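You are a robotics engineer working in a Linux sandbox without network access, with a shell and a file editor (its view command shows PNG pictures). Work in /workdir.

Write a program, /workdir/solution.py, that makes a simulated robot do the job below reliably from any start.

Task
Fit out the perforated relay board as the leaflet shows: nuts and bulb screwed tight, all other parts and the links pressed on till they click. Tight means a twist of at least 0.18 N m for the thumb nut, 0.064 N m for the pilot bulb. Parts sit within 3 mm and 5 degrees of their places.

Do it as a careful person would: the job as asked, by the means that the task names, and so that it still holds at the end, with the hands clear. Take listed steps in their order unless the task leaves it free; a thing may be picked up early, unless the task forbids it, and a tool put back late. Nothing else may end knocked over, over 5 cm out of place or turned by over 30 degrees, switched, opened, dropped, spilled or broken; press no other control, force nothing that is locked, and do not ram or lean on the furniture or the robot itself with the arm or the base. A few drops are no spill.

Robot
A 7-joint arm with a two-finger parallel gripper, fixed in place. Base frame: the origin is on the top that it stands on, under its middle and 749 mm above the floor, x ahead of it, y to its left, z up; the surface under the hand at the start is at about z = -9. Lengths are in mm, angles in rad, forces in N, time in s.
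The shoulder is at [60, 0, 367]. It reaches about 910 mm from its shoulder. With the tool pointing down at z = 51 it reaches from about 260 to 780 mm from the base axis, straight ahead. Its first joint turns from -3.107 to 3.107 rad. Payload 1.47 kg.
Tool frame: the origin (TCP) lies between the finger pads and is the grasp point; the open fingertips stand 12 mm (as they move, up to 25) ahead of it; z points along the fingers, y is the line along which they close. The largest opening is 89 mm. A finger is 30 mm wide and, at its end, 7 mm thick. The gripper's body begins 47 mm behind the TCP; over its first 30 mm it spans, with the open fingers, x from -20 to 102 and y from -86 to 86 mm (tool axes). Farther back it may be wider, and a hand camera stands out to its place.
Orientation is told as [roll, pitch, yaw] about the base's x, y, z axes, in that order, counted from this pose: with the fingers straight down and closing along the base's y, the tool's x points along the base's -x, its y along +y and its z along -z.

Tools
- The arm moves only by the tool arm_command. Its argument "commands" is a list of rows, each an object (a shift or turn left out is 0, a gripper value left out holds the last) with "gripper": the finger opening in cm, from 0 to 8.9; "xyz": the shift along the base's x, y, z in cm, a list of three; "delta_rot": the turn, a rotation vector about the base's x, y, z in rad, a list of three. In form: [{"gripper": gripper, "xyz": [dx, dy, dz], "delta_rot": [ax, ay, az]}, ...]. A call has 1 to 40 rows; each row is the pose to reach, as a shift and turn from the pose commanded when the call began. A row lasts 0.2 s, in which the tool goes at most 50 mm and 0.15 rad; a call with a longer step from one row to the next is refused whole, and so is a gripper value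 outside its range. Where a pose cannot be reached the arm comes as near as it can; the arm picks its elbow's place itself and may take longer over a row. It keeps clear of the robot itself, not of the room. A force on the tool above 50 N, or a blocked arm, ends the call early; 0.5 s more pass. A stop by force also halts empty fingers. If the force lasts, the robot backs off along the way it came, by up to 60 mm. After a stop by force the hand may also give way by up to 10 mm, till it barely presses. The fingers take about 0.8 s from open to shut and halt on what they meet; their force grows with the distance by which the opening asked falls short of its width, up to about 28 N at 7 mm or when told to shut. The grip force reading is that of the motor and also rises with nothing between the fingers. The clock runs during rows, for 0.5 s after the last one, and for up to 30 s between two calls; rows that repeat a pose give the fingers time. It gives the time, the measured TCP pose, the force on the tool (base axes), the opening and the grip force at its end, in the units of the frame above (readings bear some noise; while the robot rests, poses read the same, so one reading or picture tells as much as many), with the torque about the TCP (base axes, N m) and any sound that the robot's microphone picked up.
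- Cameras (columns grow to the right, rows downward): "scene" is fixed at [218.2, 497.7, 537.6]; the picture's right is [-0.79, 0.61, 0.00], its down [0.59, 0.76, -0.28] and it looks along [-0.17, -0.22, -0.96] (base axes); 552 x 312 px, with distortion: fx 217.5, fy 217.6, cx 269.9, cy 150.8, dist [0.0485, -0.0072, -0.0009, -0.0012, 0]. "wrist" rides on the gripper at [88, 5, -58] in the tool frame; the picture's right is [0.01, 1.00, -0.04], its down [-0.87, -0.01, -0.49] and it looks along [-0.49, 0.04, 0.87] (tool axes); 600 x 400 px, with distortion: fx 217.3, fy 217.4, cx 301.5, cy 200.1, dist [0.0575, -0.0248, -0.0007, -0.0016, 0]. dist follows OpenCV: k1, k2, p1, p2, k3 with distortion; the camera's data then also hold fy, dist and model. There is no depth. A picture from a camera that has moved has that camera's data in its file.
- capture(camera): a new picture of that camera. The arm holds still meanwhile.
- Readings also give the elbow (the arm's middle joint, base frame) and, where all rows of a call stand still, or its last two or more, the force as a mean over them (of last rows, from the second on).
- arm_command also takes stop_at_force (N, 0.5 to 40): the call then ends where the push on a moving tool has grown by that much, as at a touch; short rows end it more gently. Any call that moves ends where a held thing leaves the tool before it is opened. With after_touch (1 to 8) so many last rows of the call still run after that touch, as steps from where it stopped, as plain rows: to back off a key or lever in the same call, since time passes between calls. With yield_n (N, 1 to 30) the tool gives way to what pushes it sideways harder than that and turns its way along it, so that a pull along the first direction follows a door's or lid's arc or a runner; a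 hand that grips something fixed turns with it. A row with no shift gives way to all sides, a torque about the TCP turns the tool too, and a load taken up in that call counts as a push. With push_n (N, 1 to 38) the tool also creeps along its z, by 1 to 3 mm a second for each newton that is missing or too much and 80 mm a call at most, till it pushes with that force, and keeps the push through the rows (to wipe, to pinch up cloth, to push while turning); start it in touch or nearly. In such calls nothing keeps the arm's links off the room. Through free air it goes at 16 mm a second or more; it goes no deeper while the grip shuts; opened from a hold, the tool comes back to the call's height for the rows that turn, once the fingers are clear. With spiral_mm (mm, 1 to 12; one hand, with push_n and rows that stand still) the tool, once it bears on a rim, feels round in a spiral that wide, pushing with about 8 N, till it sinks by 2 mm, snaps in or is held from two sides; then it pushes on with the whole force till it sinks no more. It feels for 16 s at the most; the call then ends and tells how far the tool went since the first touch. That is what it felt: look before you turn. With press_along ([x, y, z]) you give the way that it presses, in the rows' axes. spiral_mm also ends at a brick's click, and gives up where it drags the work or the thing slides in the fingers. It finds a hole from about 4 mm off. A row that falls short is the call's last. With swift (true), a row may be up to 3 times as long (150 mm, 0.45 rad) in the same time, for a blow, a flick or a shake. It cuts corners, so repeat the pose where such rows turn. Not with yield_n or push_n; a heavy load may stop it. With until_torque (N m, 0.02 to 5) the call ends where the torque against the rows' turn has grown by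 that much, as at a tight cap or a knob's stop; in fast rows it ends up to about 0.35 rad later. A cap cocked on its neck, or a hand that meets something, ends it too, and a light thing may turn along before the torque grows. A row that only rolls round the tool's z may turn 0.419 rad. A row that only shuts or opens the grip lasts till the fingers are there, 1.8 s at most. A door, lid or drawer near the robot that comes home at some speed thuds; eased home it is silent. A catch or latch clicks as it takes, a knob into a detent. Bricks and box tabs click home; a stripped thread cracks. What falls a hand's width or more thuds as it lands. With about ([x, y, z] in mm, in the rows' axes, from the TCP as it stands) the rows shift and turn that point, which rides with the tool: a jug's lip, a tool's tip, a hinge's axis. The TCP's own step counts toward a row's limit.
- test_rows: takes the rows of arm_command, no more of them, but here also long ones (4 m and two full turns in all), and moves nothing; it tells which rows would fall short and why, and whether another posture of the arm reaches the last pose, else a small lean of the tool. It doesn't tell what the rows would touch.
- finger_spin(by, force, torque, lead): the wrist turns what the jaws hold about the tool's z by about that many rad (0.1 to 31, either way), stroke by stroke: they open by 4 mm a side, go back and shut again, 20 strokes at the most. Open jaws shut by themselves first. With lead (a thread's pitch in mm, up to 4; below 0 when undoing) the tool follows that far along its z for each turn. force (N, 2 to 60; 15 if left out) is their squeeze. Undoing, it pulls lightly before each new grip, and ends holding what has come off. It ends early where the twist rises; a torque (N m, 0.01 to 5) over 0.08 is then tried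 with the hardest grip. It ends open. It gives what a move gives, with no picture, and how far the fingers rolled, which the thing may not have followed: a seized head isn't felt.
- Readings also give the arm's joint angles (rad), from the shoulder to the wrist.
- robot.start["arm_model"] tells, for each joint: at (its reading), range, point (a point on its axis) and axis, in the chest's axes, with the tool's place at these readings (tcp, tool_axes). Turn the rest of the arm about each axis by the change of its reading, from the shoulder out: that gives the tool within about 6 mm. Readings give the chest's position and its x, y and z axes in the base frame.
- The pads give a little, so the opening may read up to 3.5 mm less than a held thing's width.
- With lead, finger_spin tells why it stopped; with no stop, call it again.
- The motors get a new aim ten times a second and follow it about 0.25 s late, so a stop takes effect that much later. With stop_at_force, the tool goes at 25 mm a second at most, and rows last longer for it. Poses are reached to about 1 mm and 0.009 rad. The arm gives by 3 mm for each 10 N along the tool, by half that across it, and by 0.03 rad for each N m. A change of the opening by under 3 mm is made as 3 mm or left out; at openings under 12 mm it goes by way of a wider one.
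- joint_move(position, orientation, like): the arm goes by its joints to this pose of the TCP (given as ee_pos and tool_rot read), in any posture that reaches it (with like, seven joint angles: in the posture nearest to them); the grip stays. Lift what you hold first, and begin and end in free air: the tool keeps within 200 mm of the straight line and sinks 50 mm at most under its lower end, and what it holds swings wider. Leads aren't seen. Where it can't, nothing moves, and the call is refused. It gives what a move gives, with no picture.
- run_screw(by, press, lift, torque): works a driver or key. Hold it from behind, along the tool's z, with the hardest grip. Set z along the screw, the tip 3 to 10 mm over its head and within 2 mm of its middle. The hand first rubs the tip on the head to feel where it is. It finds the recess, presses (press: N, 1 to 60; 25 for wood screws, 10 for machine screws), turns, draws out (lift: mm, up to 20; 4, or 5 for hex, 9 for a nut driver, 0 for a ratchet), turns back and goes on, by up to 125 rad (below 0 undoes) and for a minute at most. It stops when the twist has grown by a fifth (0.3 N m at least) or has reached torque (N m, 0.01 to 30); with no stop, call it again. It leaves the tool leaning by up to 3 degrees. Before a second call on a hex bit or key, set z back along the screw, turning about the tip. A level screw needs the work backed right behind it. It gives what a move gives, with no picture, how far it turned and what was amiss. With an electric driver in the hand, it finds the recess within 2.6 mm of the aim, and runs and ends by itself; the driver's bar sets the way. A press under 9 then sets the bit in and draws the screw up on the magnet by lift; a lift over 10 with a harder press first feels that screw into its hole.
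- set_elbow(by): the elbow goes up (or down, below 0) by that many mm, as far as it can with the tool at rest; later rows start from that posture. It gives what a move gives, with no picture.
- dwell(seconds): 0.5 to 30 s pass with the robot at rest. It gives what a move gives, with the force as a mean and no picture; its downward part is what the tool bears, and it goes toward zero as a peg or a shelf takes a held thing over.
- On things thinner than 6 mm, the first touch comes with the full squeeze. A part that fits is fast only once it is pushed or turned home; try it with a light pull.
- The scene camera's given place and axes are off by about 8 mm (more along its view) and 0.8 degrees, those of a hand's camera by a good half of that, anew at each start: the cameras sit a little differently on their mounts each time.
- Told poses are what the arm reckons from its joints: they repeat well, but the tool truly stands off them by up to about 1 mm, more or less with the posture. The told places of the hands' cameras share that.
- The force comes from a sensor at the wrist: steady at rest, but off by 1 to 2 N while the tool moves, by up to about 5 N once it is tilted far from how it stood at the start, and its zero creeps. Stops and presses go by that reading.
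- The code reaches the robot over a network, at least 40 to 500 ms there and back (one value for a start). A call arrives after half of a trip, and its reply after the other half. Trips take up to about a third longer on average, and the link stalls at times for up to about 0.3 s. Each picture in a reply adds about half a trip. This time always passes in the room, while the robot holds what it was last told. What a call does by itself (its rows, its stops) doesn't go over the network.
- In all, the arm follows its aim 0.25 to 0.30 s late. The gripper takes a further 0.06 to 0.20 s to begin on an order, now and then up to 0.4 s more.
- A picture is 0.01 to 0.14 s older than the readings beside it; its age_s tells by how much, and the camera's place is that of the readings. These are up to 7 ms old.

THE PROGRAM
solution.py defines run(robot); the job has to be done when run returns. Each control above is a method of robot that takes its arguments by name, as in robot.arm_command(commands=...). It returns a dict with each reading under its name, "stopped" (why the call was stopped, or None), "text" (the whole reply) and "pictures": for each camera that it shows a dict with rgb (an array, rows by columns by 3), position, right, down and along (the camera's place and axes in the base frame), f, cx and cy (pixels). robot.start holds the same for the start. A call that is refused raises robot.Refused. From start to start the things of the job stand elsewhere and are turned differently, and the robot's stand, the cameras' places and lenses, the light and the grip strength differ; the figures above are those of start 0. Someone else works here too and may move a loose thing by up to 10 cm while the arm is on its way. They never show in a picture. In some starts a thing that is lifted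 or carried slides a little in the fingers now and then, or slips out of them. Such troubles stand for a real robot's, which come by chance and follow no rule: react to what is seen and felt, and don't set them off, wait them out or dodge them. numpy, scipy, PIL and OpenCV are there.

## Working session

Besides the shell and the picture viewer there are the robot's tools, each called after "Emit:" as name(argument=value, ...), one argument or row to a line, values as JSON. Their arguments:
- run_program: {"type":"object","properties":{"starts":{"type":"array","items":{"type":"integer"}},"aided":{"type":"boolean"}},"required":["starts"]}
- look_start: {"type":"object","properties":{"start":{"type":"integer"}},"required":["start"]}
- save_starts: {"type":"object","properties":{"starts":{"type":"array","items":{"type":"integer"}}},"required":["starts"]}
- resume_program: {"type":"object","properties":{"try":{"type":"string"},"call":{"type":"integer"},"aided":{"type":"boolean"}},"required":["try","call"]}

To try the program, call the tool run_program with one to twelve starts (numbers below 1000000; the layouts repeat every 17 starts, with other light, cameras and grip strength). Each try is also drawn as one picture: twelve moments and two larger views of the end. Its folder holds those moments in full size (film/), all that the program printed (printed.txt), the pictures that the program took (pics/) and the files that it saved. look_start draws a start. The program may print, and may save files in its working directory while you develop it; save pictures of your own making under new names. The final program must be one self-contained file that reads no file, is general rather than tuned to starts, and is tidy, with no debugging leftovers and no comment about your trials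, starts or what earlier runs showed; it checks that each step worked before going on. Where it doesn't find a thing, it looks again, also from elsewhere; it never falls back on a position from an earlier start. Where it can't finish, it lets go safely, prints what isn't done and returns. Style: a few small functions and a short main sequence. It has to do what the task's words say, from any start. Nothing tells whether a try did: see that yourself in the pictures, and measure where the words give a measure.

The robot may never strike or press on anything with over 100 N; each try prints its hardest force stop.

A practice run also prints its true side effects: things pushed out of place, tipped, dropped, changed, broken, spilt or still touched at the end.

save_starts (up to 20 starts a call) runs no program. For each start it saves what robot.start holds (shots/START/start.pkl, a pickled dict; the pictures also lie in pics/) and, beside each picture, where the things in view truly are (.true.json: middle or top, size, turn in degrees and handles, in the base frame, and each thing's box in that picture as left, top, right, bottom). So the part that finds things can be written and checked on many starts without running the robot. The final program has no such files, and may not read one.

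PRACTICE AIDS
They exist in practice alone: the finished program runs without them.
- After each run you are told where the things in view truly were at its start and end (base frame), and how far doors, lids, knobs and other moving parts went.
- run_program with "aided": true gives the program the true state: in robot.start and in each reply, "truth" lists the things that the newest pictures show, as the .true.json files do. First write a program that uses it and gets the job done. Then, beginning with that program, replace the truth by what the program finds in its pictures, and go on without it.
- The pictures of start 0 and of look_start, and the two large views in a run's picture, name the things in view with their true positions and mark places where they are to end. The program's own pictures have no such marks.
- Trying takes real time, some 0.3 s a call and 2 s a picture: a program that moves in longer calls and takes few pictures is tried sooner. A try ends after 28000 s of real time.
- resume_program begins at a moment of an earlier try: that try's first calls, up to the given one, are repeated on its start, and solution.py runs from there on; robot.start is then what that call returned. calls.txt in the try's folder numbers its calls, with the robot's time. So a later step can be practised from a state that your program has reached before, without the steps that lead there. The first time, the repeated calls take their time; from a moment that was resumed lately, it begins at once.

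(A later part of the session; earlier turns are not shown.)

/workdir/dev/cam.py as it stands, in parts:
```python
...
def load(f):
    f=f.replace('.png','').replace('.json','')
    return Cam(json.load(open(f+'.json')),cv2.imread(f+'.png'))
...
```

```bash
cd /workdir; mkdir -p src; cat > src/10_base.py <<'E'
"""Fits out the relay practice board as its leaflet shows, using the hand camera, touch and sound.

Lengths are in mm, angles in rad, forces in N; poses are 4x4 matrices in the robot's base frame.
"""
from dataclasses import dataclass, field
from itertools import product

import cv2
import numpy as np
from scipy import ndimage
from scipy.optimize import least_squares
from scipy.spatial import ConvexHull
from scipy.spatial.transform import Rotation

PI = np.pi


class Trouble(Exception):
    """A step did not work."""


# ---------------------------------------------------------------- geometry

def shift(x=0.0, y=0.0, z=0.0):
    pose = np.eye(4)
    pose[:3, 3] = x, y, z
    return pose


def turn(x=0.0, y=0.0, z=0.0):
    pose = np.eye(4)
    pose[:3, :3] = cv2.Rodrigues(np.array([x, y, z], float))[0]
    return pose


def nudge(step):
    """The pose made of a shift and a rotation vector."""
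    return shift(*step[:3]) @ turn(*step[3:6])


def inv(pose):
    return np.linalg.inv(pose)


def apply(pose, points):
    return np.asarray(points, float) @ pose[:3, :3].T + pose[:3, 3]


def rotvec(pose):
    return Rotation.from_matrix(pose[:3, :3]).as_rotvec()


def norm(vectors):
    return np.linalg.norm(vectors, axis=-1)


def unit(vectors):
    return vectors / np.maximum(norm(vectors), 1e-9)[..., None]


def wrap(angle):
    return (angle + PI) % (2 * PI) - PI


def heading(pose):
    """The direction of a pose's x axis, seen from above."""
    return np.arctan2(pose[1, 0], pose[0, 0])


def grid(*axes):
    return np.stack(np.meshgrid(*axes, indexing="ij"), -1).astype(float)


DOWN = turn(x=PI)
TOOL_ZERO = turn(y=PI)

E
cat > src/20_view.py <<'E'

# ---------------------------------------------------------------- pictures

class View:
    """A picture of the hand camera with its lens and pose."""

    def __init__(self, picture, tool, gap, mount):
        self.told = shift(*picture["position"])
        axes = np.array([picture["right"], picture["down"], picture["along"]]).T
        self.told[:3, :3] = Rotation.from_matrix(axes).as_matrix()
        self.pose = self.told @ mount
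        self.tool, self.gap = tool, gap
        self.focal = np.array([picture["f"], picture.get("fy", picture["f"])])
        self.centre = np.array([picture["cx"], picture["cy"]])
        self.dist = np.array(picture.get("dist", np.zeros(5)), float)
        self.rgb = np.asarray(picture["rgb"], np.float32)

    def project(self, points, pose=None):
        """The pixels of points; those outside the lens's field land far off the picture."""
        local = apply(inv(self.pose if pose is None else pose), points)
        x, y = np.moveaxis(local[..., :2] / np.maximum(local[..., 2:], 1.0), -1, 0)
        k1, k2, p1, p2, k3 = self.dist
        r = np.minimum(x * x + y * y, 1.1 * np.sum((self.centre / self.focal) ** 2))
        gain = 1 + r * (k1 + r * (k2 + r * k3)) + np.clip(2 * (p1 * y + p2 * x), -0.1, 0.1)
        return np.stack([x * gain + p2 * r, y * gain + p1 * r], -1) * self.focal + self.centre

E
cat > src/50_arm.py <<'E'

# ---------------------------------------------------------------- the arm

SHOULDER = np.array([60.0, 0.0])
OPEN = 88.0


def azimuth(point):
    return np.arctan2(*(point[:2] - SHOULDER)[::-1])


def outside(point, radius):
    """The point, pushed out to at least that distance from the arm's column."""
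    offset = point[:2] - SHOULDER
    return np.r_[SHOULDER + unit(offset) * max(norm(offset), radius), point[2]]


def between(start, end, step=45.0, swing=0.14):
    """Poses along the straight way from start to end, one for each row."""
    way, spin = end[:3, 3] - start[:3, 3], rotvec(inv(start) @ end)
    count = int(np.ceil(max(norm(way) / step, norm(spin) / swing, 1e-6)))
    return [shift(*way * k / count) @ start @ turn(*spin * k / count) for k in range(1, count + 1)]


class Arm:
    """Moves the tool to absolute poses and keeps the latest readings."""

    def __init__(self, robot):
        self.robot, self.model = robot, robot.start["arm_model"]
        self.chest = shift(*robot.start["chest position"])
        self.mount = np.eye(4)
        self.read(robot.start)

    def read(self, reply):
        self.reply = reply
        self.pose = shift(*reply["ee_pos"])
        self.pose[:3, :3] = Rotation.from_euler("xyz", reply["tool_rot"]).as_matrix() @ TOOL_ZERO[:3, :3]
        self.gap, self.force = reply["finger_gap"], np.array(reply["wrist_force"])
        self.joints = np.array(reply["joint angles"])
        return reply

    def call(self, control, **arguments):
        return self.read(getattr(self.robot, control)(**arguments))

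    def rows(self, poses, gap=None, **options):
        """Runs through the poses; returns the last reply."""
        for first in range(0, len(poses), 40):
            commands = [{"xyz": ((pose[:3, 3] - self.pose[:3, 3]) / 10).tolist(),
                         "delta_rot": rotvec(pose @ inv(self.pose)).tolist(),
                         **({} if gap is None else {"gripper": float(np.clip(gap, 0, OPEN)) / 10})}
                        for pose in poses[first:first + 40]]
            if self.call("arm_command", commands=commands, **options)["stopped"]:
                break
        return self.reply

    def move(self, pose, gap=None, step=45.0, rest=1, **options):
        return self.rows(between(self.pose, pose, step) + [pose] * rest, gap, **options)

    def forward(self, joints):
        """The tool's pose at these joint angles, and each joint's axis and a point on it."""
        pose, axes, points = self.chest, [], []
        for angle, axis, point in zip(joints - self.model["at"], np.array(self.model["axis"]), np.array(self.model["point"])):
            axes.append(pose[:3, :3] @ axis)
            points.append(apply(pose, point))
            pose = pose @ shift(*point) @ turn(*axis * angle) @ shift(*-point)
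        tool = shift(*self.model["tcp"])
        tool[:3, :3] = np.array(self.model["tool_axes"]).T
        return pose @ tool, np.array(axes), np.array(points)

    def posture(self, pose):
        """Joint angles that reach the pose with the elbow high and off the joints' ends, or None."""
        low, high = (np.array(self.model["range"]) + np.outer([.1, .1, .1, .03, .1, .1, .2], [1, -1])).T
        side = azimuth(apply(pose, [0, 0, -247]))
        joints = np.array([side, 0.3, 0, 2.2, 0, 0.6, wrap(side - heading(pose))])
        for _ in range(40):
            joints = np.clip(joints, low, high)
            tool, axes, points = self.forward(joints)
            error = np.r_[(pose - tool)[:3, 3] / 300, rotvec(pose @ inv(tool))]
            if norm(error) < 1e-3:
                return joints
            slopes = np.c_[np.cross(axes, tool[:3, 3] - points) / 300, axes].T
            step = np.linalg.pinv(slopes) @ error
            slopes[:, (joints <= low) & (step < 0) | (joints >= high) & (step > 0)] = 0
            step = slopes.T @ np.linalg.solve(slopes @ slopes.T + 1e-4 * np.eye(6), error)
            joints = joints + step * min(1, 0.4 / norm(step))
        return None

    def travel(self, pose, height, gap=None):
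        """Goes up to the height, across without winding the wrist past its end, and down to the pose."""
        ends = [shift(z=max(height - end[2, 3], 0)) @ end for end in (self.pose, pose)]
        places = [outside(end[:3, 3], 240) for end in ends]
        spins = [wrap(heading(end) - azimuth(place)) for end, place in zip(ends, places)]
        wanted = self.posture(pose)
        if wanted is None:
            raise Trouble("out of reach")
        spins = [-joints[6] + wrap(spin + joints[6]) for spin, joints in zip(spins, (self.joints, wanted))]
        leans = [rotvec(inv(turn(z=heading(end)) @ DOWN) @ end) for end in ends]
        stops = [self.pose, ends[0]]
        for t in np.linspace(0, 1, 2 + int(norm(places[1] - places[0]) / 130 + abs(spins[1] - spins[0]) / 0.8)):
            place, spin, lean = ((1 - t) * first + t * last for first, last in (places, spins, leans))
            stops.append(shift(*outside(place, 240)) @ turn(z=azimuth(place) + spin) @ DOWN @ turn(*lean))
        stops += [ends[1], pose]
        path = [row for a, b in zip(stops, stops[1:]) if not np.allclose(a, b, atol=1e-3) for row in between(a, b)]
        return self.rows(path + [pose] * 2, gap)

    def look(self):
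        picture = self.call("capture", camera="wrist")["pictures"]["wrist"]
        return View(picture, self.pose, self.gap, self.mount)

E
cat > dev/hook.py <<'E'

# ---- dev hooks
import pickle as _pk, time as _tm, os as _os
np.set_printoptions(precision=2, suppress=True, linewidth=220)
_T0 = _tm.time(); TRUTH = {}; _N = [0]
_call = Arm.call
def _note(r):
    for t in r.get("truth") or []:
        n = t["name"]
        if n == "thumb nut":
            old = [k for k in TRUTH if k.startswith(n)]
            near = [k for k in old if norm(np.subtract(TRUTH[k]["centre"], t["centre"])) < 15]
            n = near[0] if near else n + " %d" % len(old)
        TRUTH[n] = t
def _logged(self, control, **a):
    try:
        r = _call(self, control, **a)
    finally:
        _N[0] += 1
        r = self.reply
        extra = [l for l in r["text"].split("\n") if l.split(":")[0] not in ("time_s", "ee_pos", "tool_rot", "wrist_force", "ft_torque", "finger_gap", "finger_force", "joint angles", "elbow", "chest position", "chest axes", "joints allow a turn about the tool's z of")]
        b = {k: (v if k != "commands" else (len(v), np.array(v[-1]["xyz"]) * 10, np.array(v[-1]["delta_rot"]), v[-1].get("gripper"))) for k, v in a.items()}
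        with open("log.txt", "a") as f:
            print(_N[0], "%.0f" % (_tm.time() - _T0), r["time_s"], control, str(b).replace("array", "").replace("'", ""), "->", r["ee_pos"], r["tool_rot"], "F", r["wrist_force"], r["ft_torque"], "g", r["finger_gap"], r["finger_force"], "J", np.array(r["joint angles"]), "|", r["stopped"], "|", extra if control != "capture" else "", file=f)
        if control == "capture":
            _os.makedirs("views", exist_ok=True)
            p = dict(r["pictures"]["wrist"]); p["rgb"] = cv2.imencode(".png", p["rgb"])[1]
            _pk.dump(dict(picture=p, tool=self.pose, gap=self.gap, mount=self.mount, truth=r.get("truth")), open("v%04d.pkl" % _N[0], "wb"))
            _note(r)
    return r
Arm.call = _logged
def dbg(*a):
    with open("log.txt", "a") as f:
        print("   #", *a, file=f)
E
cat > dev/x_survey.py <<'E'
def aim(cam, eye, point, head):
    along = unit(np.subtract(point, eye))
    up = np.array([np.cos(head), np.sin(head), 0])
    down = -unit(up - along * (up @ along))
    P = shift(*eye); P[:3, :3] = np.c_[np.cross(down, along), down, along]
    return P @ inv(cam)
def run(robot):
    arm = Arm(robot); _note(robot.start)
    cam = inv(arm.pose) @ View(robot.start["pictures"]["wrist"], arm.pose, 0, np.eye(4)).pose
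    arm.move(shift(z=max(0, 360 - arm.pose[2, 3])) @ arm.pose)
    first = True
    azs = (-.8, 0, .8)
    for az in (azs if azimuth(arm.pose[:3, 3]) < 0 else azs[::-1]):
        d = np.array([np.cos(az), np.sin(az), 0])
        P = aim(cam, [60, 0, 450] + 350 * d, [60, 0, 0] + 260 * d, az)
        arm.travel(P, 340)
        if first:
            arm.call("joint_move", position=P[:3, 3].tolist(), orientation=Rotation.from_matrix((P @ inv(TOOL_ZERO))[:3, :3]).as_euler("xyz").tolist(), like=arm.posture(P).tolist()); first = False
        arm.look()
    L = TRUTH["green terminal link"]
    B = shift(*L["centre"][:2], 0) @ turn(z=np.radians(L["yaw"])) @ shift(246, 81, 0)
    print(B)
    for e, p in [((0, 40, 230), (0, 0, 0)), ((110, 0, 180), (10, 0, 0)), ((80, -60, 170), (30, -20, 0)), ((0, 110, 180), (0, 10, 0)), ((-100, 0, 190), (-10, 0, 0)), ((-60, -50, 180), (-30, -25, 0))]:
        e, p = apply(B, e), apply(B, p)
        h = azimuth(e) + np.clip(wrap(np.arctan2(*(e - p)[1::-1]) - azimuth(e)), -2.2, 2.2)
        arm.travel(aim(cam, e, p, h), 100); arm.look()
    for x, y in [(-300, -100), (-430, 60), (-280, 110), (0, 0), (280, 110), (400, 0), (270, -110)]:
        p = apply(B, (x, y - 30, 0)); e = outside(apply(B, (x, y, 290)), 290)
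        arm.travel(aim(cam, e, p, azimuth(e)), 190); arm.look()
    _pk.dump(TRUTH, open("truth.pkl", "wb"))
E
cat src/10_base.py src/20_view.py src/50_arm.py dev/hook.py dev/x_survey.py > solution.py
```

```text
(no output)
```

Emit:
run_program(
  starts=[12,15,10],
  aided=true,
)

```text
start 12: the program crashed; ended at 7 s after 4 calls; force stops 0; side effects: none; picture: runs/007_start12/film.png
truly, at the start (base frame, mm): mounting rail middle [227.0, -287.0, 15.0], turned -30.0 degrees; thumb nut middle [61.0, -267.0, 6.0], turned -139.0 degrees; grey overload relay middle [490.0, 60.0, 38.0], turned -126.0 degrees; red dial cover middle [591.0, 221.0, 2.0], turned -147.0 degrees; blue terminal link middle [423.0, 258.0, 23.0], turned -120.0 degrees; red terminal link middle [386.0, 194.0, 23.0], turned -120.0 degrees; blue overload relay middle [578.0, 144.0, 38.0], turned -137.0 degrees; yellow terminal link middle [405.0, 226.0, 23.0], turned -120.0 degrees; green terminal link middle [367.0, 162.0, 23.0], turned -120.0 degrees; grey terminal block middle [194.0, -325.0, 19.0], turned -146.0 degrees; blue terminal block middle [138.0, -357.0, 19.0], turned -91.0 degrees; green terminal block middle [55.0, -385.0, 19.0], turned -97.0 degrees; safety breaker middle [459.0, 201.0, 14.0], turned 142.0 degrees; surface switch middle [292.0, -419.0, 8.0], turned 147.0 degrees; fuse base middle [494.0, 277.0, 7.0], turned -132.0 degrees; fuse carrier middle [188.0, -462.0, 20.0], turned -120.0 degrees
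truly, at the end (base frame, mm): mounting rail middle [227.0, -287.0, 15.0], turned -30.0 degrees; thumb nut middle [61.0, -267.0, 6.0], turned -139.0 degrees; thumb nut middle [93.0, -331.0, 6.0], turned -115.0 degrees; grey overload relay middle [490.0, 60.0, 38.0], turned -126.0 degrees; red dial cover middle [591.0, 221.0, 2.0], turned -147.0 degrees; red terminal link middle [386.0, 194.0, 23.0], turned -120.0 degrees; blue overload relay middle [578.0, 144.0, 38.0], turned -137.0 degrees; white dial cover middle [663.0, 155.0, 2.0], turned -84.0 degrees; grey terminal block middle [194.0, -325.0, 19.0], turned -146.0 degrees; blue terminal block middle [138.0, -357.0, 19.0], turned -91.0 degrees; green terminal block middle [55.0, -385.0, 19.0], turned -97.0 degrees; safety breaker middle [459.0, 201.0, 14.0], turned 142.0 degrees; surface switch middle [292.0, -419.0, 8.0], turned 147.0 degrees; fuse base middle [494.0, 277.0, 7.0], turned -132.0 degrees; fuse carrier middle [188.0, -462.0, 20.0], turned -120.0 degrees; batten lampholder middle [395.0, 95.0, 12.0], turned -125.0 degrees
Traceback (most recent call last):
  File "solution.py", line 228, in _logged
    r = _call(self, control, **a)
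  File "solution.py", line 145, in call
    return self.read(getattr(self.robot, control)(**arguments))
           ~~~~~~~~~^^^^^^^^^^^^^^^^^^^^^^^^^^^^^^^^^^^^^^^^^^^
  File "solution.py", line 138, in read
    self.pose = shift(*reply["ee_pos"])
                       ~~~~~^^^^^^^^^^
KeyError: 'ee_pos'

During handling of the above exception, another exception occurred:

Traceback (most recent call last):
  File "solution.py", line 264, in run
    arm.look()
    ~~~~~~~~^^
  File "solution.py", line 209, in look
    picture = self.call("capture", camera="wrist")["pictures"]["wrist"]
              ~~~~~~~~~^^^^^^^^^^^^^^^^^^^^^^^^^^^
  File "solution.py", line 235, in _logged
    print(_N[0], "%.0f" % (_tm.time() - _T0), r["time_s"], control, str(b).replace("array", "").replace("'", ""), "->", r["ee_pos"], r["tool_rot"], "F", r["wrist_force"], r["ft_torque"], "g", r["finger_gap"], r["finger_force"], "J", np.array(r["joint angles"]), "|", r["stopped"], "|", extra if control != "capture" else "", file=f)
                                              ~^^^^^^^^^^
KeyError: 'time_s'

start 15: the program crashed; ended at 8 s after 4 calls; force stops 0; side effects: none; picture: runs/007_start15/film.png
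truly, at the start (base frame, mm): mounting rail middle [325.0, 31.0, 13.0], turned -8.0 degrees; thumb nut middle [189.0, 3.0, 3.0], turned -129.0 degrees; thumb nut middle [336.0, -68.0, 3.0], turned -115.0 degrees; grey overload relay middle [463.0, 454.0, 36.0], turned -79.0 degrees; red dial cover middle [334.0, 546.0, -1.0], turned -124.0 degrees; blue terminal link middle [296.0, 611.0, 21.0], turned -98.0 degrees; red terminal link middle [281.0, 499.0, 21.0], turned -98.0 degrees; blue overload relay middle [480.0, 540.0, 36.0], turned -96.0 degrees; yellow terminal link middle [291.0, 574.0, 21.0], turned -98.0 degrees; green terminal link middle [286.0, 536.0, 21.0], turned -98.0 degrees; grey terminal block middle [159.0, -138.0, 16.0], turned -112.0 degrees; blue terminal block middle [292.0, -96.0, 16.0], turned -97.0 degrees; green terminal block middle [290.0, -40.0, 16.0], turned -117.0 degrees; safety breaker middle [347.0, 435.0, 11.0], turned -112.0 degrees; surface switch middle [380.0, 499.0, 5.0], turned -106.0 degrees; fuse base middle [370.0, 639.0, 4.0], turned -107.0 degrees
truly, at the end (base frame, mm): mounting rail middle [325.0, 31.0, 13.0], turned -8.0 degrees; thumb nut middle [189.0, 3.0, 3.0], turned -129.0 degrees; thumb nut middle [336.0, -68.0, 3.0], turned -115.0 degrees; grey overload relay middle [463.0, 454.0, 36.0], turned -79.0 degrees; red dial cover middle [334.0, 546.0, -1.0], turned -124.0 degrees; blue terminal link middle [296.0, 611.0, 21.0], turned -98.0 degrees; red terminal link middle [281.0, 499.0, 21.0], turned -98.0 degrees; blue overload relay middle [480.0, 540.0, 36.0], turned -96.0 degrees; white dial cover middle [554.0, 554.0, -1.0], turned -103.0 degrees; yellow terminal link middle [291.0, 574.0,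 21.0], turned -98.0 degrees; green terminal link middle [286.0, 536.0, 21.0], turned -98.0 degrees; grey terminal block middle [159.0, -138.0, 16.0], turned -112.0 degrees; blue terminal block middle [292.0, -96.0, 16.0], turned -97.0 degrees; green terminal block middle [290.0, -40.0, 16.0], turned -117.0 degrees; safety breaker middle [347.0, 435.0, 11.0], turned -112.0 degrees; surface switch middle [380.0, 499.0, 5.0], turned -106.0 degrees
Traceback (most recent call last):
  File "solution.py", line 228, in _logged
    r = _call(self, control, **a)
  File "solution.py", line 145, in call
    return self.read(getattr(self.robot, control)(**arguments))
           ~~~~~~~~~^^^^^^^^^^^^^^^^^^^^^^^^^^^^^^^^^^^^^^^^^^^
  File "solution.py", line 138, in read
    self.pose = shift(*reply["ee_pos"])
                       ~~~~~^^^^^^^^^^
KeyError: 'ee_pos'

During handling of the above exception, another exception occurred:

Traceback (most recent call last):
  File "solution.py", line 264, in run
    arm.look()
    ~~~~~~~~^^
  File "solution.py", line 209, in look
    picture = self.call("capture", camera="wrist")["pictures"]["wrist"]
              ~~~~~~~~~^^^^^^^^^^^^^^^^^^^^^^^^^^^
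  File "solution.py", line 235, in _logged
    print(_N[0], "%.0f" % (_tm.time() - _T0), r["time_s"], control, str(b).replace("array", "").replace("'", ""), "->", r["ee_pos"], r["tool_rot"], "F", r["wrist_force"], r["ft_torque"], "g", r["finger_gap"], r["finger_force"], "J", np.array(r["joint angles"]), "|", r["stopped"], "|", extra if control != "capture" else "", file=f)
                                              ~^^^^^^^^^^
KeyError: 'time_s'

start 10: the program crashed; ended at 7 s after 3 calls; force stops 0; side effects: none; picture: runs/007_start10/film.png
truly, at the start (base frame, mm): mounting rail middle [345.0, -512.0, 17.0], turned 4.0 degrees; thumb nut middle [462.0, 74.0, 7.0], turned -46.0 degrees; thumb nut middle [242.0, -616.0, 7.0], turned -128.0 degrees; grey overload relay middle [452.0, -92.0, 42.0], turned -92.0 degrees; red dial cover middle [107.0, -461.0, 4.0], turned -96.0 degrees; blue terminal link middle [237.0, 52.0, 27.0], turned -89.0 degrees; red terminal link middle [239.0, -28.0, 27.0], turned -89.0 degrees; blue overload relay middle [459.0, 15.0, 42.0], turned -106.0 degrees; white dial cover middle [414.0, 88.0, 4.0], turned -74.0 degrees; yellow terminal link middle [238.0, 12.0, 27.0], turned -89.0 degrees; green terminal link middle [240.0, -68.0, 27.0], turned -89.0 degrees; grey terminal block middle [303.0, -686.0, 21.0], turned -82.0 degrees; blue terminal block middle [376.0, -570.0, 21.0], turned -48.0 degrees; green terminal block middle [297.0, -614.0, 21.0], turned -87.0 degrees; safety breaker middle [337.0, -91.0, 16.0], turned -86.0 degrees; surface switch middle [347.0, 5.0, 9.0], turned -97.0 degrees
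truly, at the end (base frame, mm): mounting rail middle [345.0, -512.0, 17.0], turned 4.0 degrees; thumb nut middle [462.0, 74.0, 7.0], turned -46.0 degrees; thumb nut middle [242.0, -616.0, 7.0], turned -128.0 degrees; grey overload relay middle [452.0, -92.0, 42.0], turned -92.0 degrees; red dial cover middle [107.0, -461.0, 4.0], turned -96.0 degrees; blue terminal link middle [237.0, 52.0, 27.0], turned -89.0 degrees; red terminal link middle [239.0, -28.0, 27.0], turned -89.0 degrees; blue overload relay middle [459.0, 15.0, 42.0], turned -106.0 degrees; white dial cover middle [414.0, 88.0, 4.0], turned -74.0 degrees; yellow terminal link middle [238.0, 12.0, 27.0], turned -89.0 degrees; green terminal link middle [240.0, -68.0, 27.0], turned -89.0 degrees; grey terminal block middle [303.0, -686.0, 21.0], turned -82.0 degrees; blue terminal block middle [376.0, -570.0, 21.0], turned -48.0 degrees; green terminal block middle [297.0, -614.0, 21.0], turned -87.0 degrees; safety breaker middle [337.0, -91.0, 16.0], turned -86.0 degrees; surface switch middle [347.0, 5.0, 9.0], turned -97.0 degrees
Traceback (most recent call last):
  File "solution.py", line 263, in run
    arm.call("joint_move", position=P[:3, 3].tolist(), orientation=Rotation.from_matrix((P @ inv(TOOL_ZERO))[:3, :3]).as_euler("xyz").tolist(), like=arm.posture(P).tolist()); first = False
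    ~~~~~~~~^^^^^^^^^^^^^^^^^^^^^^^^^^^^^^^^^^^^^^^^^^^^^^^^^^^^^^^^^^^^^^^^^^^^^^^^^^^^^^^^^^^^^^^^^^^^^^^^^^^^^^^^^^^^^^^^^^^^^^^^^^^^^^^^^^^^^^^^^^^^^^^^^^^^^^^^^^^^^^^^^
  File "solution.py", line 228, in _logged
    r = _call(self, control, **a)
  File "solution.py", line 145, in call
    return self.read(getattr(self.robot, control)(**arguments))
                     ~~~~~~~~~~~~~~~~~~~~~~~~~~~~^^^^^^^^^^^^^
Refused: it found no way there; nothing moved
```

```bash
cd /workdir; ls runs; ls runs/008*; grep -v capture runs/008*/log.txt | cut -c1-300 | sed -e 's/{.*->//' -e 's/F \[.*J/J/'
```

```text
002_start1
003_start12
004_start12
005_start12
006_start12
007_start10
007_start12
007_start15ls: cannot access 'runs/008*': No such file or directory
grep: runs/008*/log.txt: No such file or directory
```

```bash
cd /workdir; cat runs/007_start10/log.txt runs/007_start15/log.txt | sed -E 's/([0-9]\.[0-9]{2})[0-9]+/\1/g' | cut -c1-420
```

```text
1 1 1.2 arm_command {commands: (3, ([ 0.,  0., 66.]), ([0., 0., 0.]), None)} -> [444.1, -127.1, 360.0] [0.0, 0.0, 0.0] F [0.0, 0.1, -0.2] [-0.01, 0.0, -0.01] g 88.8 0.2 J [-1.84 -0.87  1.12  2.13  0.76  1.5   2.18] | None | []
2 3 6.5 arm_command {commands: (22, ([-200.51,  -83.58,    2.25]), ([-0.3 ,  0.16,  2.42]), None)} -> [244.0, -211.3, 361.7] [0.04, 0.26, 2.44] F [-0.5, 0.1, -0.1] [-0.02, -0.07, 0.01] g 88.8 0.1 J [-1.41 -1.05  0.41  2.72  0.47  1.2  -0.57] | None | ['mean force: [-0.53, -0.04, 0.19]']
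3 4 6.5 joint_move {position: [243.59, -210.68, 362.25], orientation: [0.03, 0.25, 2.44], like: [-0.85, -0.95, 0.00, 2.74, 0.00, 1.09, -0.15]} -> [244.0, -211.3, 361.7] [0.04, 0.26, 2.44] F [-0.5, 0.1, -0.1] [-0.02, -0.07, 0.01] g 88.8 0.1 J [-1.41 -1.05  0.41  2.72  0.47  1.2  -0.57] | None | ['mean force: [-0.53, -0.04, 0.19]']
1 1 1.2 arm_command {commands: (3, ([ 0. ,  0. , 68.2]), ([ 0., -0.,  0.]), None)} -> [92.7, 350.8, 360.2] [0.0, 0.0, -0.00] F [0.1, 0.3, -0.1] [-0.04, 0.01, 0.0] g 88.8 0.1 J [ 1.35 -0.42  0.11  2.35  0.05  1.21 -1.71] | None | []
2 3 6.3 arm_command {commands: (22, ([ 166.42, -143.73,    5.58]), ([ 0.37,  0.07, -2.33]), None)} -> [259.6, 207.3, 366.2] [0.06, 0.29, -2.34] F [0.0, 0.4, 0.0] [-0.05, -0.01, -0.02] g 88.8 0.0 J [ 0.58 -0.97  0.22  2.74  0.15  1.07 -0.11] | None | ['mean force: [-0.03, 0.34, -0.01]']
3 3 7.5 joint_move {position: [259.12, 207.07, 365.78], orientation: [0.06, 0.29, -2.34], like: [0.87, -0.94, -0.01, 2.73, -0.10, 1.06, 0.11]} -> [259.5, 207.3, 365.2] [0.06, 0.29, -2.34] F [-0.2, 0.2, 0.0] [-0.03, -0.03, -0.01] g 88.8 0.0 J [ 0.86 -0.94  0.    2.74 -0.09  1.06  0.1 ] | None | []
```

```bash
cd /workdir; python3 - <<'E'
import re
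s=open('src/50_arm.py').read()
s=s.replace('''        return self.read(getattr(self.robot, control)(**arguments))
''','''        reply = getattr(self.robot, control)(**arguments)
        return self.read(reply) if "ee_pos" in reply else reply
''')
s=s.replace('''    def travel(self''','''    def straighten(self):
        """Brings the elbow back up, with the tool in place, if it has wandered to the side."""
        wanted = self.posture(self.pose)
        if wanted is not None and norm(self.forward(wanted)[2][3] - self.forward(self.joints)[2][3]) > 50:
            angles = Rotation.from_matrix((self.pose @ inv(TOOL_ZERO))[:3, :3]).as_euler("xyz")
            try:
                self.call("joint_move", position=self.pose[:3, 3].tolist(), orientation=angles.tolist(), like=wanted.tolist())
            except self.robot.Refused:
                self.call("set_elbow", by=150)

    def travel(self''')
open('src/50_arm.py','w').write(s)
s=open('dev/hook.py').read()
a=s.index('def _logged'); b=s.index('Arm.call = _logged')
s=s[:a]+'''_SKIP = ("time_s", "ee_pos", "tool_rot", "wrist_force", "ft_torque", "finger_gap", "finger_force", "joint angles", "elbow", "chest position", "chest axes", "joints allow a turn about the tool's z of")
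def _logged(self, control, **a):
    try:
        r = _call(self, control, **a)
    except Exception as e:
        dbg("REFUSED", control, e); raise
    _N[0] += 1
    extra = [l for l in r["text"].split("\\n") if l.split(":")[0] not in _SKIP]
    b = " ".join("%s=%s" % (k, np.round(v, 2)) if k != "commands" else "n%d %s %s g%s" % (len(v), np.round(np.array(v[-1].get("xyz", 0)) * 10, 1), np.round(v[-1].get("delta_rot", 0), 2), np.round(v[-1].get("gripper", -1), 2)) for k, v in a.items())
    with open("log.txt", "a") as f:
        if "ee_pos" in r:
            print(_N[0], "%.0f" % (_tm.time() - _T0), r["time_s"], control[:7], " ".join(b.split()), "->", *(str(x).replace(",", "") for x in (r["ee_pos"], r["tool_rot"], "F", r["wrist_force"], r["ft_torque"], "g", r["finger_gap"], r["finger_force"], "J", np.round(r["joint angles"], 1).tolist())), "|", r["stopped"] or "", "|", " ; ".join(extra), file=f)
        else:
            print(_N[0], control, " ; ".join(extra)[:300] if control != "capture" else "", file=f)
    if control == "capture" and a["camera"] == "wrist":
        p = dict(r["pictures"]["wrist"]); p["rgb"] = cv2.imencode(".png", p["rgb"])[1]
        _pk.dump(dict(picture=p, tool=self.pose, gap=self.gap, mount=self.mount, truth=r.get("truth")), open("v%04d.pkl" % _N[0], "wb"))
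        _note(r)
    return r
'''+s[b:]
open('dev/hook.py','w').write(s)
s=open('dev/x_survey.py').read()
s=s.replace("[60, 0, 450] + 350 * d, [60, 0, 0] + 260 * d","[60, 0, 440] + 430 * d, [60, 0, 0] + 280 * d")
s=re.sub(r'arm.call\("joint_move".*','arm.straighten(); first = False',s)
s=s.replace("    print(B)\n","")
open('dev/x_survey.py','w').write(s)
E
cat src/10_base.py src/20_view.py src/50_arm.py dev/hook.py dev/x_survey.py > solution.py
```

```text
(no output)
```

Emit:
run_program(
  starts=[12,15],
  aided=true,
)

```text
start 12: the program crashed; ended at 6 s after 3 calls; force stops 0; side effects: none; picture: runs/008_start12/film.png
truly, at the start (base frame, mm): mounting rail middle [227.0, -287.0, 15.0], turned -30.0 degrees; thumb nut middle [61.0, -267.0, 6.0], turned -139.0 degrees; grey overload relay middle [490.0, 60.0, 38.0], turned -126.0 degrees; red dial cover middle [591.0, 221.0, 2.0], turned -147.0 degrees; blue terminal link middle [423.0, 258.0, 23.0], turned -120.0 degrees; red terminal link middle [386.0, 194.0, 23.0], turned -120.0 degrees; blue overload relay middle [578.0, 144.0, 38.0], turned -137.0 degrees; yellow terminal link middle [405.0, 226.0, 23.0], turned -120.0 degrees; green terminal link middle [367.0, 162.0, 23.0], turned -120.0 degrees; grey terminal block middle [194.0, -325.0, 19.0], turned -146.0 degrees; blue terminal block middle [138.0, -357.0, 19.0], turned -91.0 degrees; green terminal block middle [55.0, -385.0, 19.0], turned -97.0 degrees; safety breaker middle [459.0, 201.0, 14.0], turned 142.0 degrees; surface switch middle [292.0, -419.0, 8.0], turned 147.0 degrees; fuse base middle [494.0, 277.0, 7.0], turned -132.0 degrees; fuse carrier middle [188.0, -462.0, 20.0], turned -120.0 degrees
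truly, at the end (base frame, mm): mounting rail middle [227.0, -287.0, 15.0], turned -30.0 degrees; thumb nut middle [61.0, -267.0, 6.0], turned -139.0 degrees; thumb nut middle [93.0, -331.0, 6.0], turned -115.0 degrees; grey overload relay middle [490.0, 60.0, 38.0], turned -126.0 degrees; red dial cover middle [591.0, 221.0, 2.0], turned -147.0 degrees; red terminal link middle [386.0, 194.0, 23.0], turned -120.0 degrees; blue overload relay middle [578.0, 144.0, 38.0], turned -137.0 degrees; white dial cover middle [663.0, 155.0, 2.0], turned -84.0 degrees; grey terminal block middle [194.0, -325.0, 19.0], turned -146.0 degrees; blue terminal block middle [138.0, -357.0, 19.0], turned -91.0 degrees; green terminal block middle [55.0, -385.0, 19.0], turned -97.0 degrees; safety breaker middle [459.0, 201.0, 14.0], turned 142.0 degrees; surface switch middle [292.0, -419.0, 8.0], turned 147.0 degrees; fuse base middle [494.0, 277.0, 7.0], turned -132.0 degrees; fuse carrier middle [188.0, -462.0, 20.0], turned -120.0 degrees; batten lampholder middle [395.0, 95.0, 12.0], turned -125.0 degrees
Traceback (most recent call last):
  File "solution.py", line 278, in run
    arm.look()
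    ~~~~~~~~^^
  File "solution.py", line 220, in look
    picture = self.call("capture", camera="wrist")["pictures"]["wrist"]
              ~~~~~~~~~^^^^^^^^^^^^^^^^^^^^^^^^^^^
  File "solution.py", line 245, in _logged
    b = " ".join("%s=%s" % (k, np.round(v, 2)) if k != "commands" else "n%d %s %s g%s" % (len(v), np.round(np.array(v[-1].get("xyz", 0)) * 10, 1), np.round(v[-1].get("delta_rot", 0), 2), np.round(v[-1].get("gripper", -1), 2)) for k, v in a.items())
  File "solution.py", line 245, in <genexpr>
    b = " ".join("%s=%s" % (k, np.round(v, 2)) if k != "commands" else "n%d %s %s g%s" % (len(v), np.round(np.array(v[-1].get("xyz", 0)) * 10, 1), np.round(v[-1].get("delta_rot", 0), 2), np.round(v[-1].get("gripper", -1), 2)) for k, v in a.items())
                               ~~~~~~~~^^^^^^
numpy._core._exceptions._UFuncNoLoopError: ufunc 'multiply' did not contain a loop with signature matching types (dtype('<U5'), dtype('float64')) -> None

start 15: the program crashed; ended at 7 s after 3 calls; force stops 0; side effects: none; picture: runs/008_start15/film.png
truly, at the start (base frame, mm): mounting rail middle [325.0, 31.0, 13.0], turned -8.0 degrees; thumb nut middle [189.0, 3.0, 3.0], turned -129.0 degrees; thumb nut middle [336.0, -68.0, 3.0], turned -115.0 degrees; grey overload relay middle [463.0, 454.0, 36.0], turned -79.0 degrees; red dial cover middle [334.0, 546.0, -1.0], turned -124.0 degrees; blue terminal link middle [296.0, 611.0, 21.0], turned -98.0 degrees; red terminal link middle [281.0, 499.0, 21.0], turned -98.0 degrees; blue overload relay middle [480.0, 540.0, 36.0], turned -96.0 degrees; yellow terminal link middle [291.0, 574.0, 21.0], turned -98.0 degrees; green terminal link middle [286.0, 536.0, 21.0], turned -98.0 degrees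; grey terminal block middle [159.0, -138.0, 16.0], turned -112.0 degrees; blue terminal block middle [292.0, -96.0, 16.0], turned -97.0 degrees; green terminal block middle [290.0, -40.0, 16.0], turned -117.0 degrees; safety breaker middle [347.0, 435.0, 11.0], turned -112.0 degrees; surface switch middle [380.0, 499.0, 5.0], turned -106.0 degrees; fuse base middle [370.0, 639.0, 4.0], turned -107.0 degrees
truly, at the end (base frame, mm): mounting rail middle [325.0, 31.0, 13.0], turned -8.0 degrees; thumb nut middle [189.0, 3.0, 3.0], turned -129.0 degrees; thumb nut middle [336.0, -68.0, 3.0], turned -115.0 degrees; grey overload relay middle [463.0, 454.0, 36.0], turned -79.0 degrees; red dial cover middle [334.0, 546.0, -1.0], turned -124.0 degrees; blue terminal link middle [296.0, 611.0, 21.0], turned -98.0 degrees; red terminal link middle [281.0, 499.0, 21.0], turned -98.0 degrees; blue overload relay middle [480.0, 540.0, 36.0], turned -96.0 degrees; yellow terminal link middle [291.0, 574.0, 21.0], turned -98.0 degrees; green terminal link middle [286.0, 536.0, 21.0], turned -98.0 degrees; grey terminal block middle [159.0, -138.0, 16.0], turned -112.0 degrees; blue terminal block middle [292.0, -96.0, 16.0], turned -97.0 degrees; green terminal block middle [290.0, -40.0, 16.0], turned -117.0 degrees; safety breaker middle [347.0, 435.0, 11.0], turned -112.0 degrees; surface switch middle [380.0, 499.0, 5.0], turned -106.0 degrees; fuse base middle [370.0, 639.0, 4.0], turned -107.0 degrees
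Traceback (most recent call last):
  File "solution.py", line 278, in run
    arm.look()
    ~~~~~~~~^^
  File "solution.py", line 220, in look
    picture = self.call("capture", camera="wrist")["pictures"]["wrist"]
              ~~~~~~~~~^^^^^^^^^^^^^^^^^^^^^^^^^^^
  File "solution.py", line 245, in _logged
    b = " ".join("%s=%s" % (k, np.round(v, 2)) if k != "commands" else "n%d %s %s g%s" % (len(v), np.round(np.array(v[-1].get("xyz", 0)) * 10, 1), np.round(v[-1].get("delta_rot", 0), 2), np.round(v[-1].get("gripper", -1), 2)) for k, v in a.items())
  File "solution.py", line 245, in <genexpr>
    b = " ".join("%s=%s" % (k, np.round(v, 2)) if k != "commands" else "n%d %s %s g%s" % (len(v), np.round(np.array(v[-1].get("xyz", 0)) * 10, 1), np.round(v[-1].get("delta_rot", 0), 2), np.round(v[-1].get("gripper", -1), 2)) for k, v in a.items())
                               ~~~~~~~~^^^^^^
numpy._core._exceptions._UFuncNoLoopError: ufunc 'multiply' did not contain a loop with signature matching types (dtype('<U5'), dtype('float64')) -> None
```

```bash
cd /workdir; ls runs/008*15 | tr '\n' ' '; grep -v capture runs/008*15/log.txt | sed -e 's/n[0-9].*->//' -e 's/F \[.*J/J/'| cut -c1-130
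```

```text
calls.txt film film.png log.txt pics printed.txt solution.py 1 1 1.2 arm_com  [92.7 350.8 360.2] [0.0 0.0 -0.002] J [1.4 -0.4 0.1 2.4 0.0 1.2 -1.7] |  | 
2 3 6.3 arm_com  [307.6 257.6 364.7] [0.062 0.161 -2.341] J [0.6 -0.5 0.2 2.5 0.0 1.0 -0.0] |  | mean force: [0.02, 0.32, -0.01]
```

```bash
cd /workdir; sed -i 's/(k, np.round(v, 2)) if k/(k, v if isinstance(v, (str, bool)) else np.round(v, 2)) if k/' dev/hook.py
cat > dev/mock.py <<'E'
import pickle,sys,os,runpy,json,numpy as np
from scipy.spatial.transform import Rotation as Rot
class Robot:
    class Refused(Exception): pass
    def __init__(s,n):
        s.start=pickle.load(open(f'/workdir/shots/{n}/start.pkl','rb'))
        s.start['truth']=json.load(open(f'/workdir/shots/{n}/pics/000_scene.true.json'))['things']; s.r=dict(s.start)
    def arm_command(s,commands,**k):
        assert 1<=len(commands)<=40
        p=np.zeros(3);w=Rot.identity()
        for c in commands:
            q=np.array(c.get('xyz',[0,0,0]))*10;v=Rot.from_rotvec(c.get('delta_rot',[0,0,0]))
            assert np.linalg.norm(q-p)<=50 and (v*w.inv()).magnitude()<=.42,(q,p); p,w=q,v
            if 'gripper' in c: s.r['finger_gap']=c['gripper']*10
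        json.dumps([commands,k])
        s.r['ee_pos']=np.round(s.r['ee_pos']+p,1).tolist(); s.r['tool_rot']=np.round((w*Rot.from_euler('xyz',s.r['tool_rot'])).as_euler('xyz'),3).tolist()
        return dict(s.r)
    def capture(s,camera): return dict(text='',stopped=None,pictures=s.start['pictures'],truth=s.start['truth'])
    def test_rows(s,**k): return dict(text='every row is in reach',stopped=None)
    def __getattr__(s,n): return lambda **k: (json.dumps(k),dict(s.r))[1]
os.makedirs('/tmp/mock',exist_ok=True); os.chdir('/tmp/mock'); open('log.txt','w')
runpy.run_path('/workdir/solution.py')['run'](Robot(sys.argv[1] if len(sys.argv)>1 else 12)); print('mock ok')
E
cat src/10_base.py src/20_view.py src/50_arm.py dev/hook.py dev/x_survey.py > solution.py; python3 dev/mock.py
```

```text
Traceback (most recent call last):
  File "/workdir/dev/mock.py", line 22, in <module>
    runpy.run_path('/workdir/solution.py')['run'](Robot(sys.argv[1] if len(sys.argv)>1 else 12)); print('mock ok')
    ~~~~~~~~~~~~~~~~~~~~~~~~~~~~~~~~~~~~~~~~~~~~~^^^^^^^^^^^^^^^^^^^^^^^^^^^^^^^^^^^^^^^^^^^^^^^
  File "/workdir/solution.py", line 287, in run
    arm.travel(aim(cam, e, p, azimuth(e)), 190); arm.look()
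    ~~~~~~~~~~^^^^^^^^^^^^^^^^^^^^^^^^^^^^^^^^^
  File "/workdir/solution.py", line 208, in travel
    raise Trouble("out of reach")
<run_path>.Trouble: out of reach
```

Emit:
run_program(
  starts=[12],
  aided=true,
)

```text
start 12: the program crashed; ended at 42 s after 25 calls; force stops 0; side effects: none; picture: runs/009_start12/film.png
truly, at the start (base frame, mm): mounting rail middle [227.0, -287.0, 15.0], turned -30.0 degrees; thumb nut middle [61.0, -267.0, 6.0], turned -139.0 degrees; grey overload relay middle [490.0, 60.0, 38.0], turned -126.0 degrees; red dial cover middle [591.0, 221.0, 2.0], turned -147.0 degrees; blue terminal link middle [423.0, 258.0, 23.0], turned -120.0 degrees; red terminal link middle [386.0, 194.0, 23.0], turned -120.0 degrees; blue overload relay middle [578.0, 144.0, 38.0], turned -137.0 degrees; yellow terminal link middle [405.0, 226.0, 23.0], turned -120.0 degrees; green terminal link middle [367.0, 162.0, 23.0], turned -120.0 degrees; grey terminal block middle [194.0, -325.0, 19.0], turned -146.0 degrees; blue terminal block middle [138.0, -357.0, 19.0], turned -91.0 degrees; green terminal block middle [55.0, -385.0, 19.0], turned -97.0 degrees; safety breaker middle [459.0, 201.0, 14.0], turned 142.0 degrees; surface switch middle [292.0, -419.0, 8.0], turned 147.0 degrees; fuse base middle [494.0, 277.0, 7.0], turned -132.0 degrees; fuse carrier middle [188.0, -462.0, 20.0], turned -120.0 degrees
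truly, at the end (base frame, mm): mounting rail middle [227.0, -287.0, 15.0], turned -30.0 degrees; thumb nut middle [61.0, -267.0, 6.0], turned -139.0 degrees; grey overload relay middle [490.0, 60.0, 38.0], turned -126.0 degrees; red dial cover middle [591.0, 221.0, 2.0], turned -147.0 degrees; blue terminal link middle [423.0, 258.0, 23.0], turned -120.0 degrees; blue overload relay middle [578.0, 144.0, 38.0], turned -137.0 degrees; white dial cover middle [663.0, 155.0, 2.0], turned -84.0 degrees; green terminal link middle [367.0, 162.0, 23.0], turned -120.0 degrees; grey terminal block middle [194.0, -325.0, 19.0], turned -146.0 degrees; blue terminal block middle [138.0, -357.0, 19.0], turned -91.0 degrees; green terminal block middle [55.0, -385.0, 19.0], turned -97.0 degrees; safety breaker middle [459.0, 201.0, 14.0], turned 142.0 degrees; surface switch middle [292.0, -419.0, 8.0], turned 147.0 degrees; fuse base middle [494.0, 277.0, 7.0], turned -132.0 degrees; fuse carrier middle [188.0, -462.0, 20.0], turned -120.0 degrees; batten lampholder middle [395.0, 95.0, 12.0], turned -125.0 degrees
Traceback (most recent call last):
  File "solution.py", line 287, in run
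    arm.travel(aim(cam, e, p, azimuth(e)), 190); arm.look()
    ~~~~~~~~~~^^^^^^^^^^^^^^^^^^^^^^^^^^^^^^^^^
  File "solution.py", line 208, in travel
    raise Trouble("out of reach")
<run_path>.Trouble: out of reach
```

```bash
cd /workdir; ls runs/009*12 | tr '\n' ' '; grep -v capture runs/009*12/log.txt | sed -e 's/n[0-9].*->//' -e 's/F \[.*J/J/'| cut -c1-110
```

```text
calls.txt film film.png log.txt pics printed.txt solution.py v0003.pkl v0005.pkl v0007.pkl v0009.pkl v0011.pkl v0013.pkl v0015.pkl v0017.pkl v0019.pkl v0021.pkl v0023.pkl v0025.pkl 1 1 1.0 arm_com  [431.8 123.0 359.9] [0.0 0.0 0.0] J [1.6 -0.7 -1.0 2.2 -0.6 1.4 -2.3] |  | 
2 3 6.0 arm_com  [316.5 255.4 350.3] [0.054 0.3 -2.402] J [1.0 -0.6 -0.2 2.6 -0.3 0.9 0.3] |  | mean force: [0
4 5 8.9 arm_com  [423.0 -6.3 350.7] [0.054 0.296 3.084] J [0.5 -0.7 -0.4 2.6 -0.5 0.9 0.4] |  | mean force: [0
6 7 11.9 arm_com  [308.5 -264.3 350.3] [0.049 0.299 2.273] J [0.0 -0.8 -0.7 2.6 -0.7 1.1 0.6] |  | mean force:
8 9 14.8 arm_com  [300.3 -89.9 130.7] [0.051 0.452 2.561] J [0.0 -0.3 -0.6 3.0 -2.0 0.2 2.0] |  | mean force: 
10 11 18.4 arm_com  [295.2 -113.3 104.3] [0.061 0.118 0.986] J [0.2 -0.1 -0.6 2.9 -0.4 0.4 2.1] |  | mean forc
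12 13 20.9 arm_com  [284.7 -100.3 81.9] [0.056 0.261 0.314] J [0.2 0.1 -0.5 2.8 -0.1 0.5 2.6] |  | mean force:
14 15 26.2 arm_com  [336.1 -109.7 103.6] [0.067 0.12 2.552] J [0.1 -0.0 -0.6 2.9 -0.6 0.2 0.7] |  | mean force
16 18 29.8 arm_com  [330.8 -75.1 109.1] [0.059 0.189 -2.152] J [0.8 -0.2 -1.4 3.0 -0.3 0.1 -1.3] |  | mean for
18 19 32.3 arm_com  [316.1 -69.4 83.2] [0.049 0.406 -1.457] J [1.2 -0.5 -2.0 2.8 -0.5 0.5 -2.0] |  | mean forc
20 22 36.3 arm_com  [342.8 199.8 184.9] [-0.08 0.571 -2.67] J [1.2 -0.2 -0.4 3.1 0.5 -0.4 -0.3] |  | mean forc
22 23 39.0 arm_com  [543.5 235.3 185.7] [-0.066 0.562 -2.819] J [0.4 0.3 -0.1 2.4 -0.7 -0.1 0.7] |  | mean for
24 25 41.3 arm_com  [506.9 88.3 185.7] [-0.051 0.537 -3.06] J [0.7 0.1 -0.7 2.7 -0.6 -0.2 0.6] |  | mean force
```

```bash
cd /workdir
cat > dev/x_survey.py <<'E'
def run(robot):
    arm = Arm(robot); _note(robot.start)
    arm.move(shift(z=max(0, 350 - arm.pose[2, 3])) @ arm.pose)
    azs = (-.8, 0, .8)
    for az in (azs if azimuth(arm.pose[:3, 3]) < 0 else azs[::-1]):
        arm.travel(shift(*SHOULDER, 350) @ turn(z=az) @ shift(390) @ DOWN, 340)
        arm.straighten()
        arm.look()
    L = [t for n, t in TRUTH.items() if "link" in n] or [TRUTH["relay board leaflet"]]
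    B = shift(*TRUTH["mounting rail"]["centre"][:2], 0) @ turn(z=np.radians(L[0]["yaw"])) @ shift(-212, -22, 0)
    for spin, lean in ((-2.2, .45), (-1.1, 0), (0, -.25), (1.1, .45), (2.2, 0)):
        c = outside(B[:3, 3], 250)
        P = shift(*c) @ turn(z=azimuth(c) + spin) @ DOWN @ turn(y=lean) @ shift(0, 0, -120)
        arm.travel(P, 100); arm.look()
    for x, y in [(-300, -80), (-430, 110), (-250, 140), (0, 60), (250, 140), (430, 110), (300, -80)]:
        p = outside(apply(B, (x, y, 230)), 290)
        arm.travel(shift(*p) @ turn(z=azimuth(p)) @ DOWN, 190); arm.look()
    _pk.dump(TRUTH, open("truth.pkl", "wb"))
E
cat src/10_base.py src/20_view.py src/50_arm.py dev/hook.py dev/x_survey.py > solution.py; for i in 12 15 10 9 0 11; do python3 dev/mock.py $i 2>&1 | tail -1; done
```

```text
mock ok
<run_path>.Trouble: out of reach
<run_path>.Trouble: out of reach
mock ok
mock ok
<run_path>.Trouble: out of reach
```

```bash
cd /workdir; python3 - <<'E'
s=open('src/50_arm.py').read()
s=s.replace('''def outside(point, radius):
    """The point, pushed out to at least that distance from the arm's column."""''','''def outside(point, least, most=np.inf):
    """The point, moved into that range of distances from the arm's column."""''').replace("max(norm(offset), radius)","np.clip(norm(offset), least, most)")
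open('src/50_arm.py','w').write(s)
s=open('dev/x_survey.py').read()
s=s.replace("230)), 290)","230)), 290, 660)")
open('dev/x_survey.py','w').write(s)
E
cat src/10_base.py src/20_view.py src/50_arm.py dev/hook.py dev/x_survey.py > solution.py; for i in $(seq 0 16); do python3 dev/mock.py $i 2>&1 | tail -1; done | tr '\n' ';'
```

```text
mock ok;mock ok;mock ok;mock ok;mock ok;mock ok;mock ok;mock ok;mock ok;mock ok;mock ok;mock ok;mock ok;mock ok;mock ok;mock ok;<run_path>.Trouble: out of reach;
```

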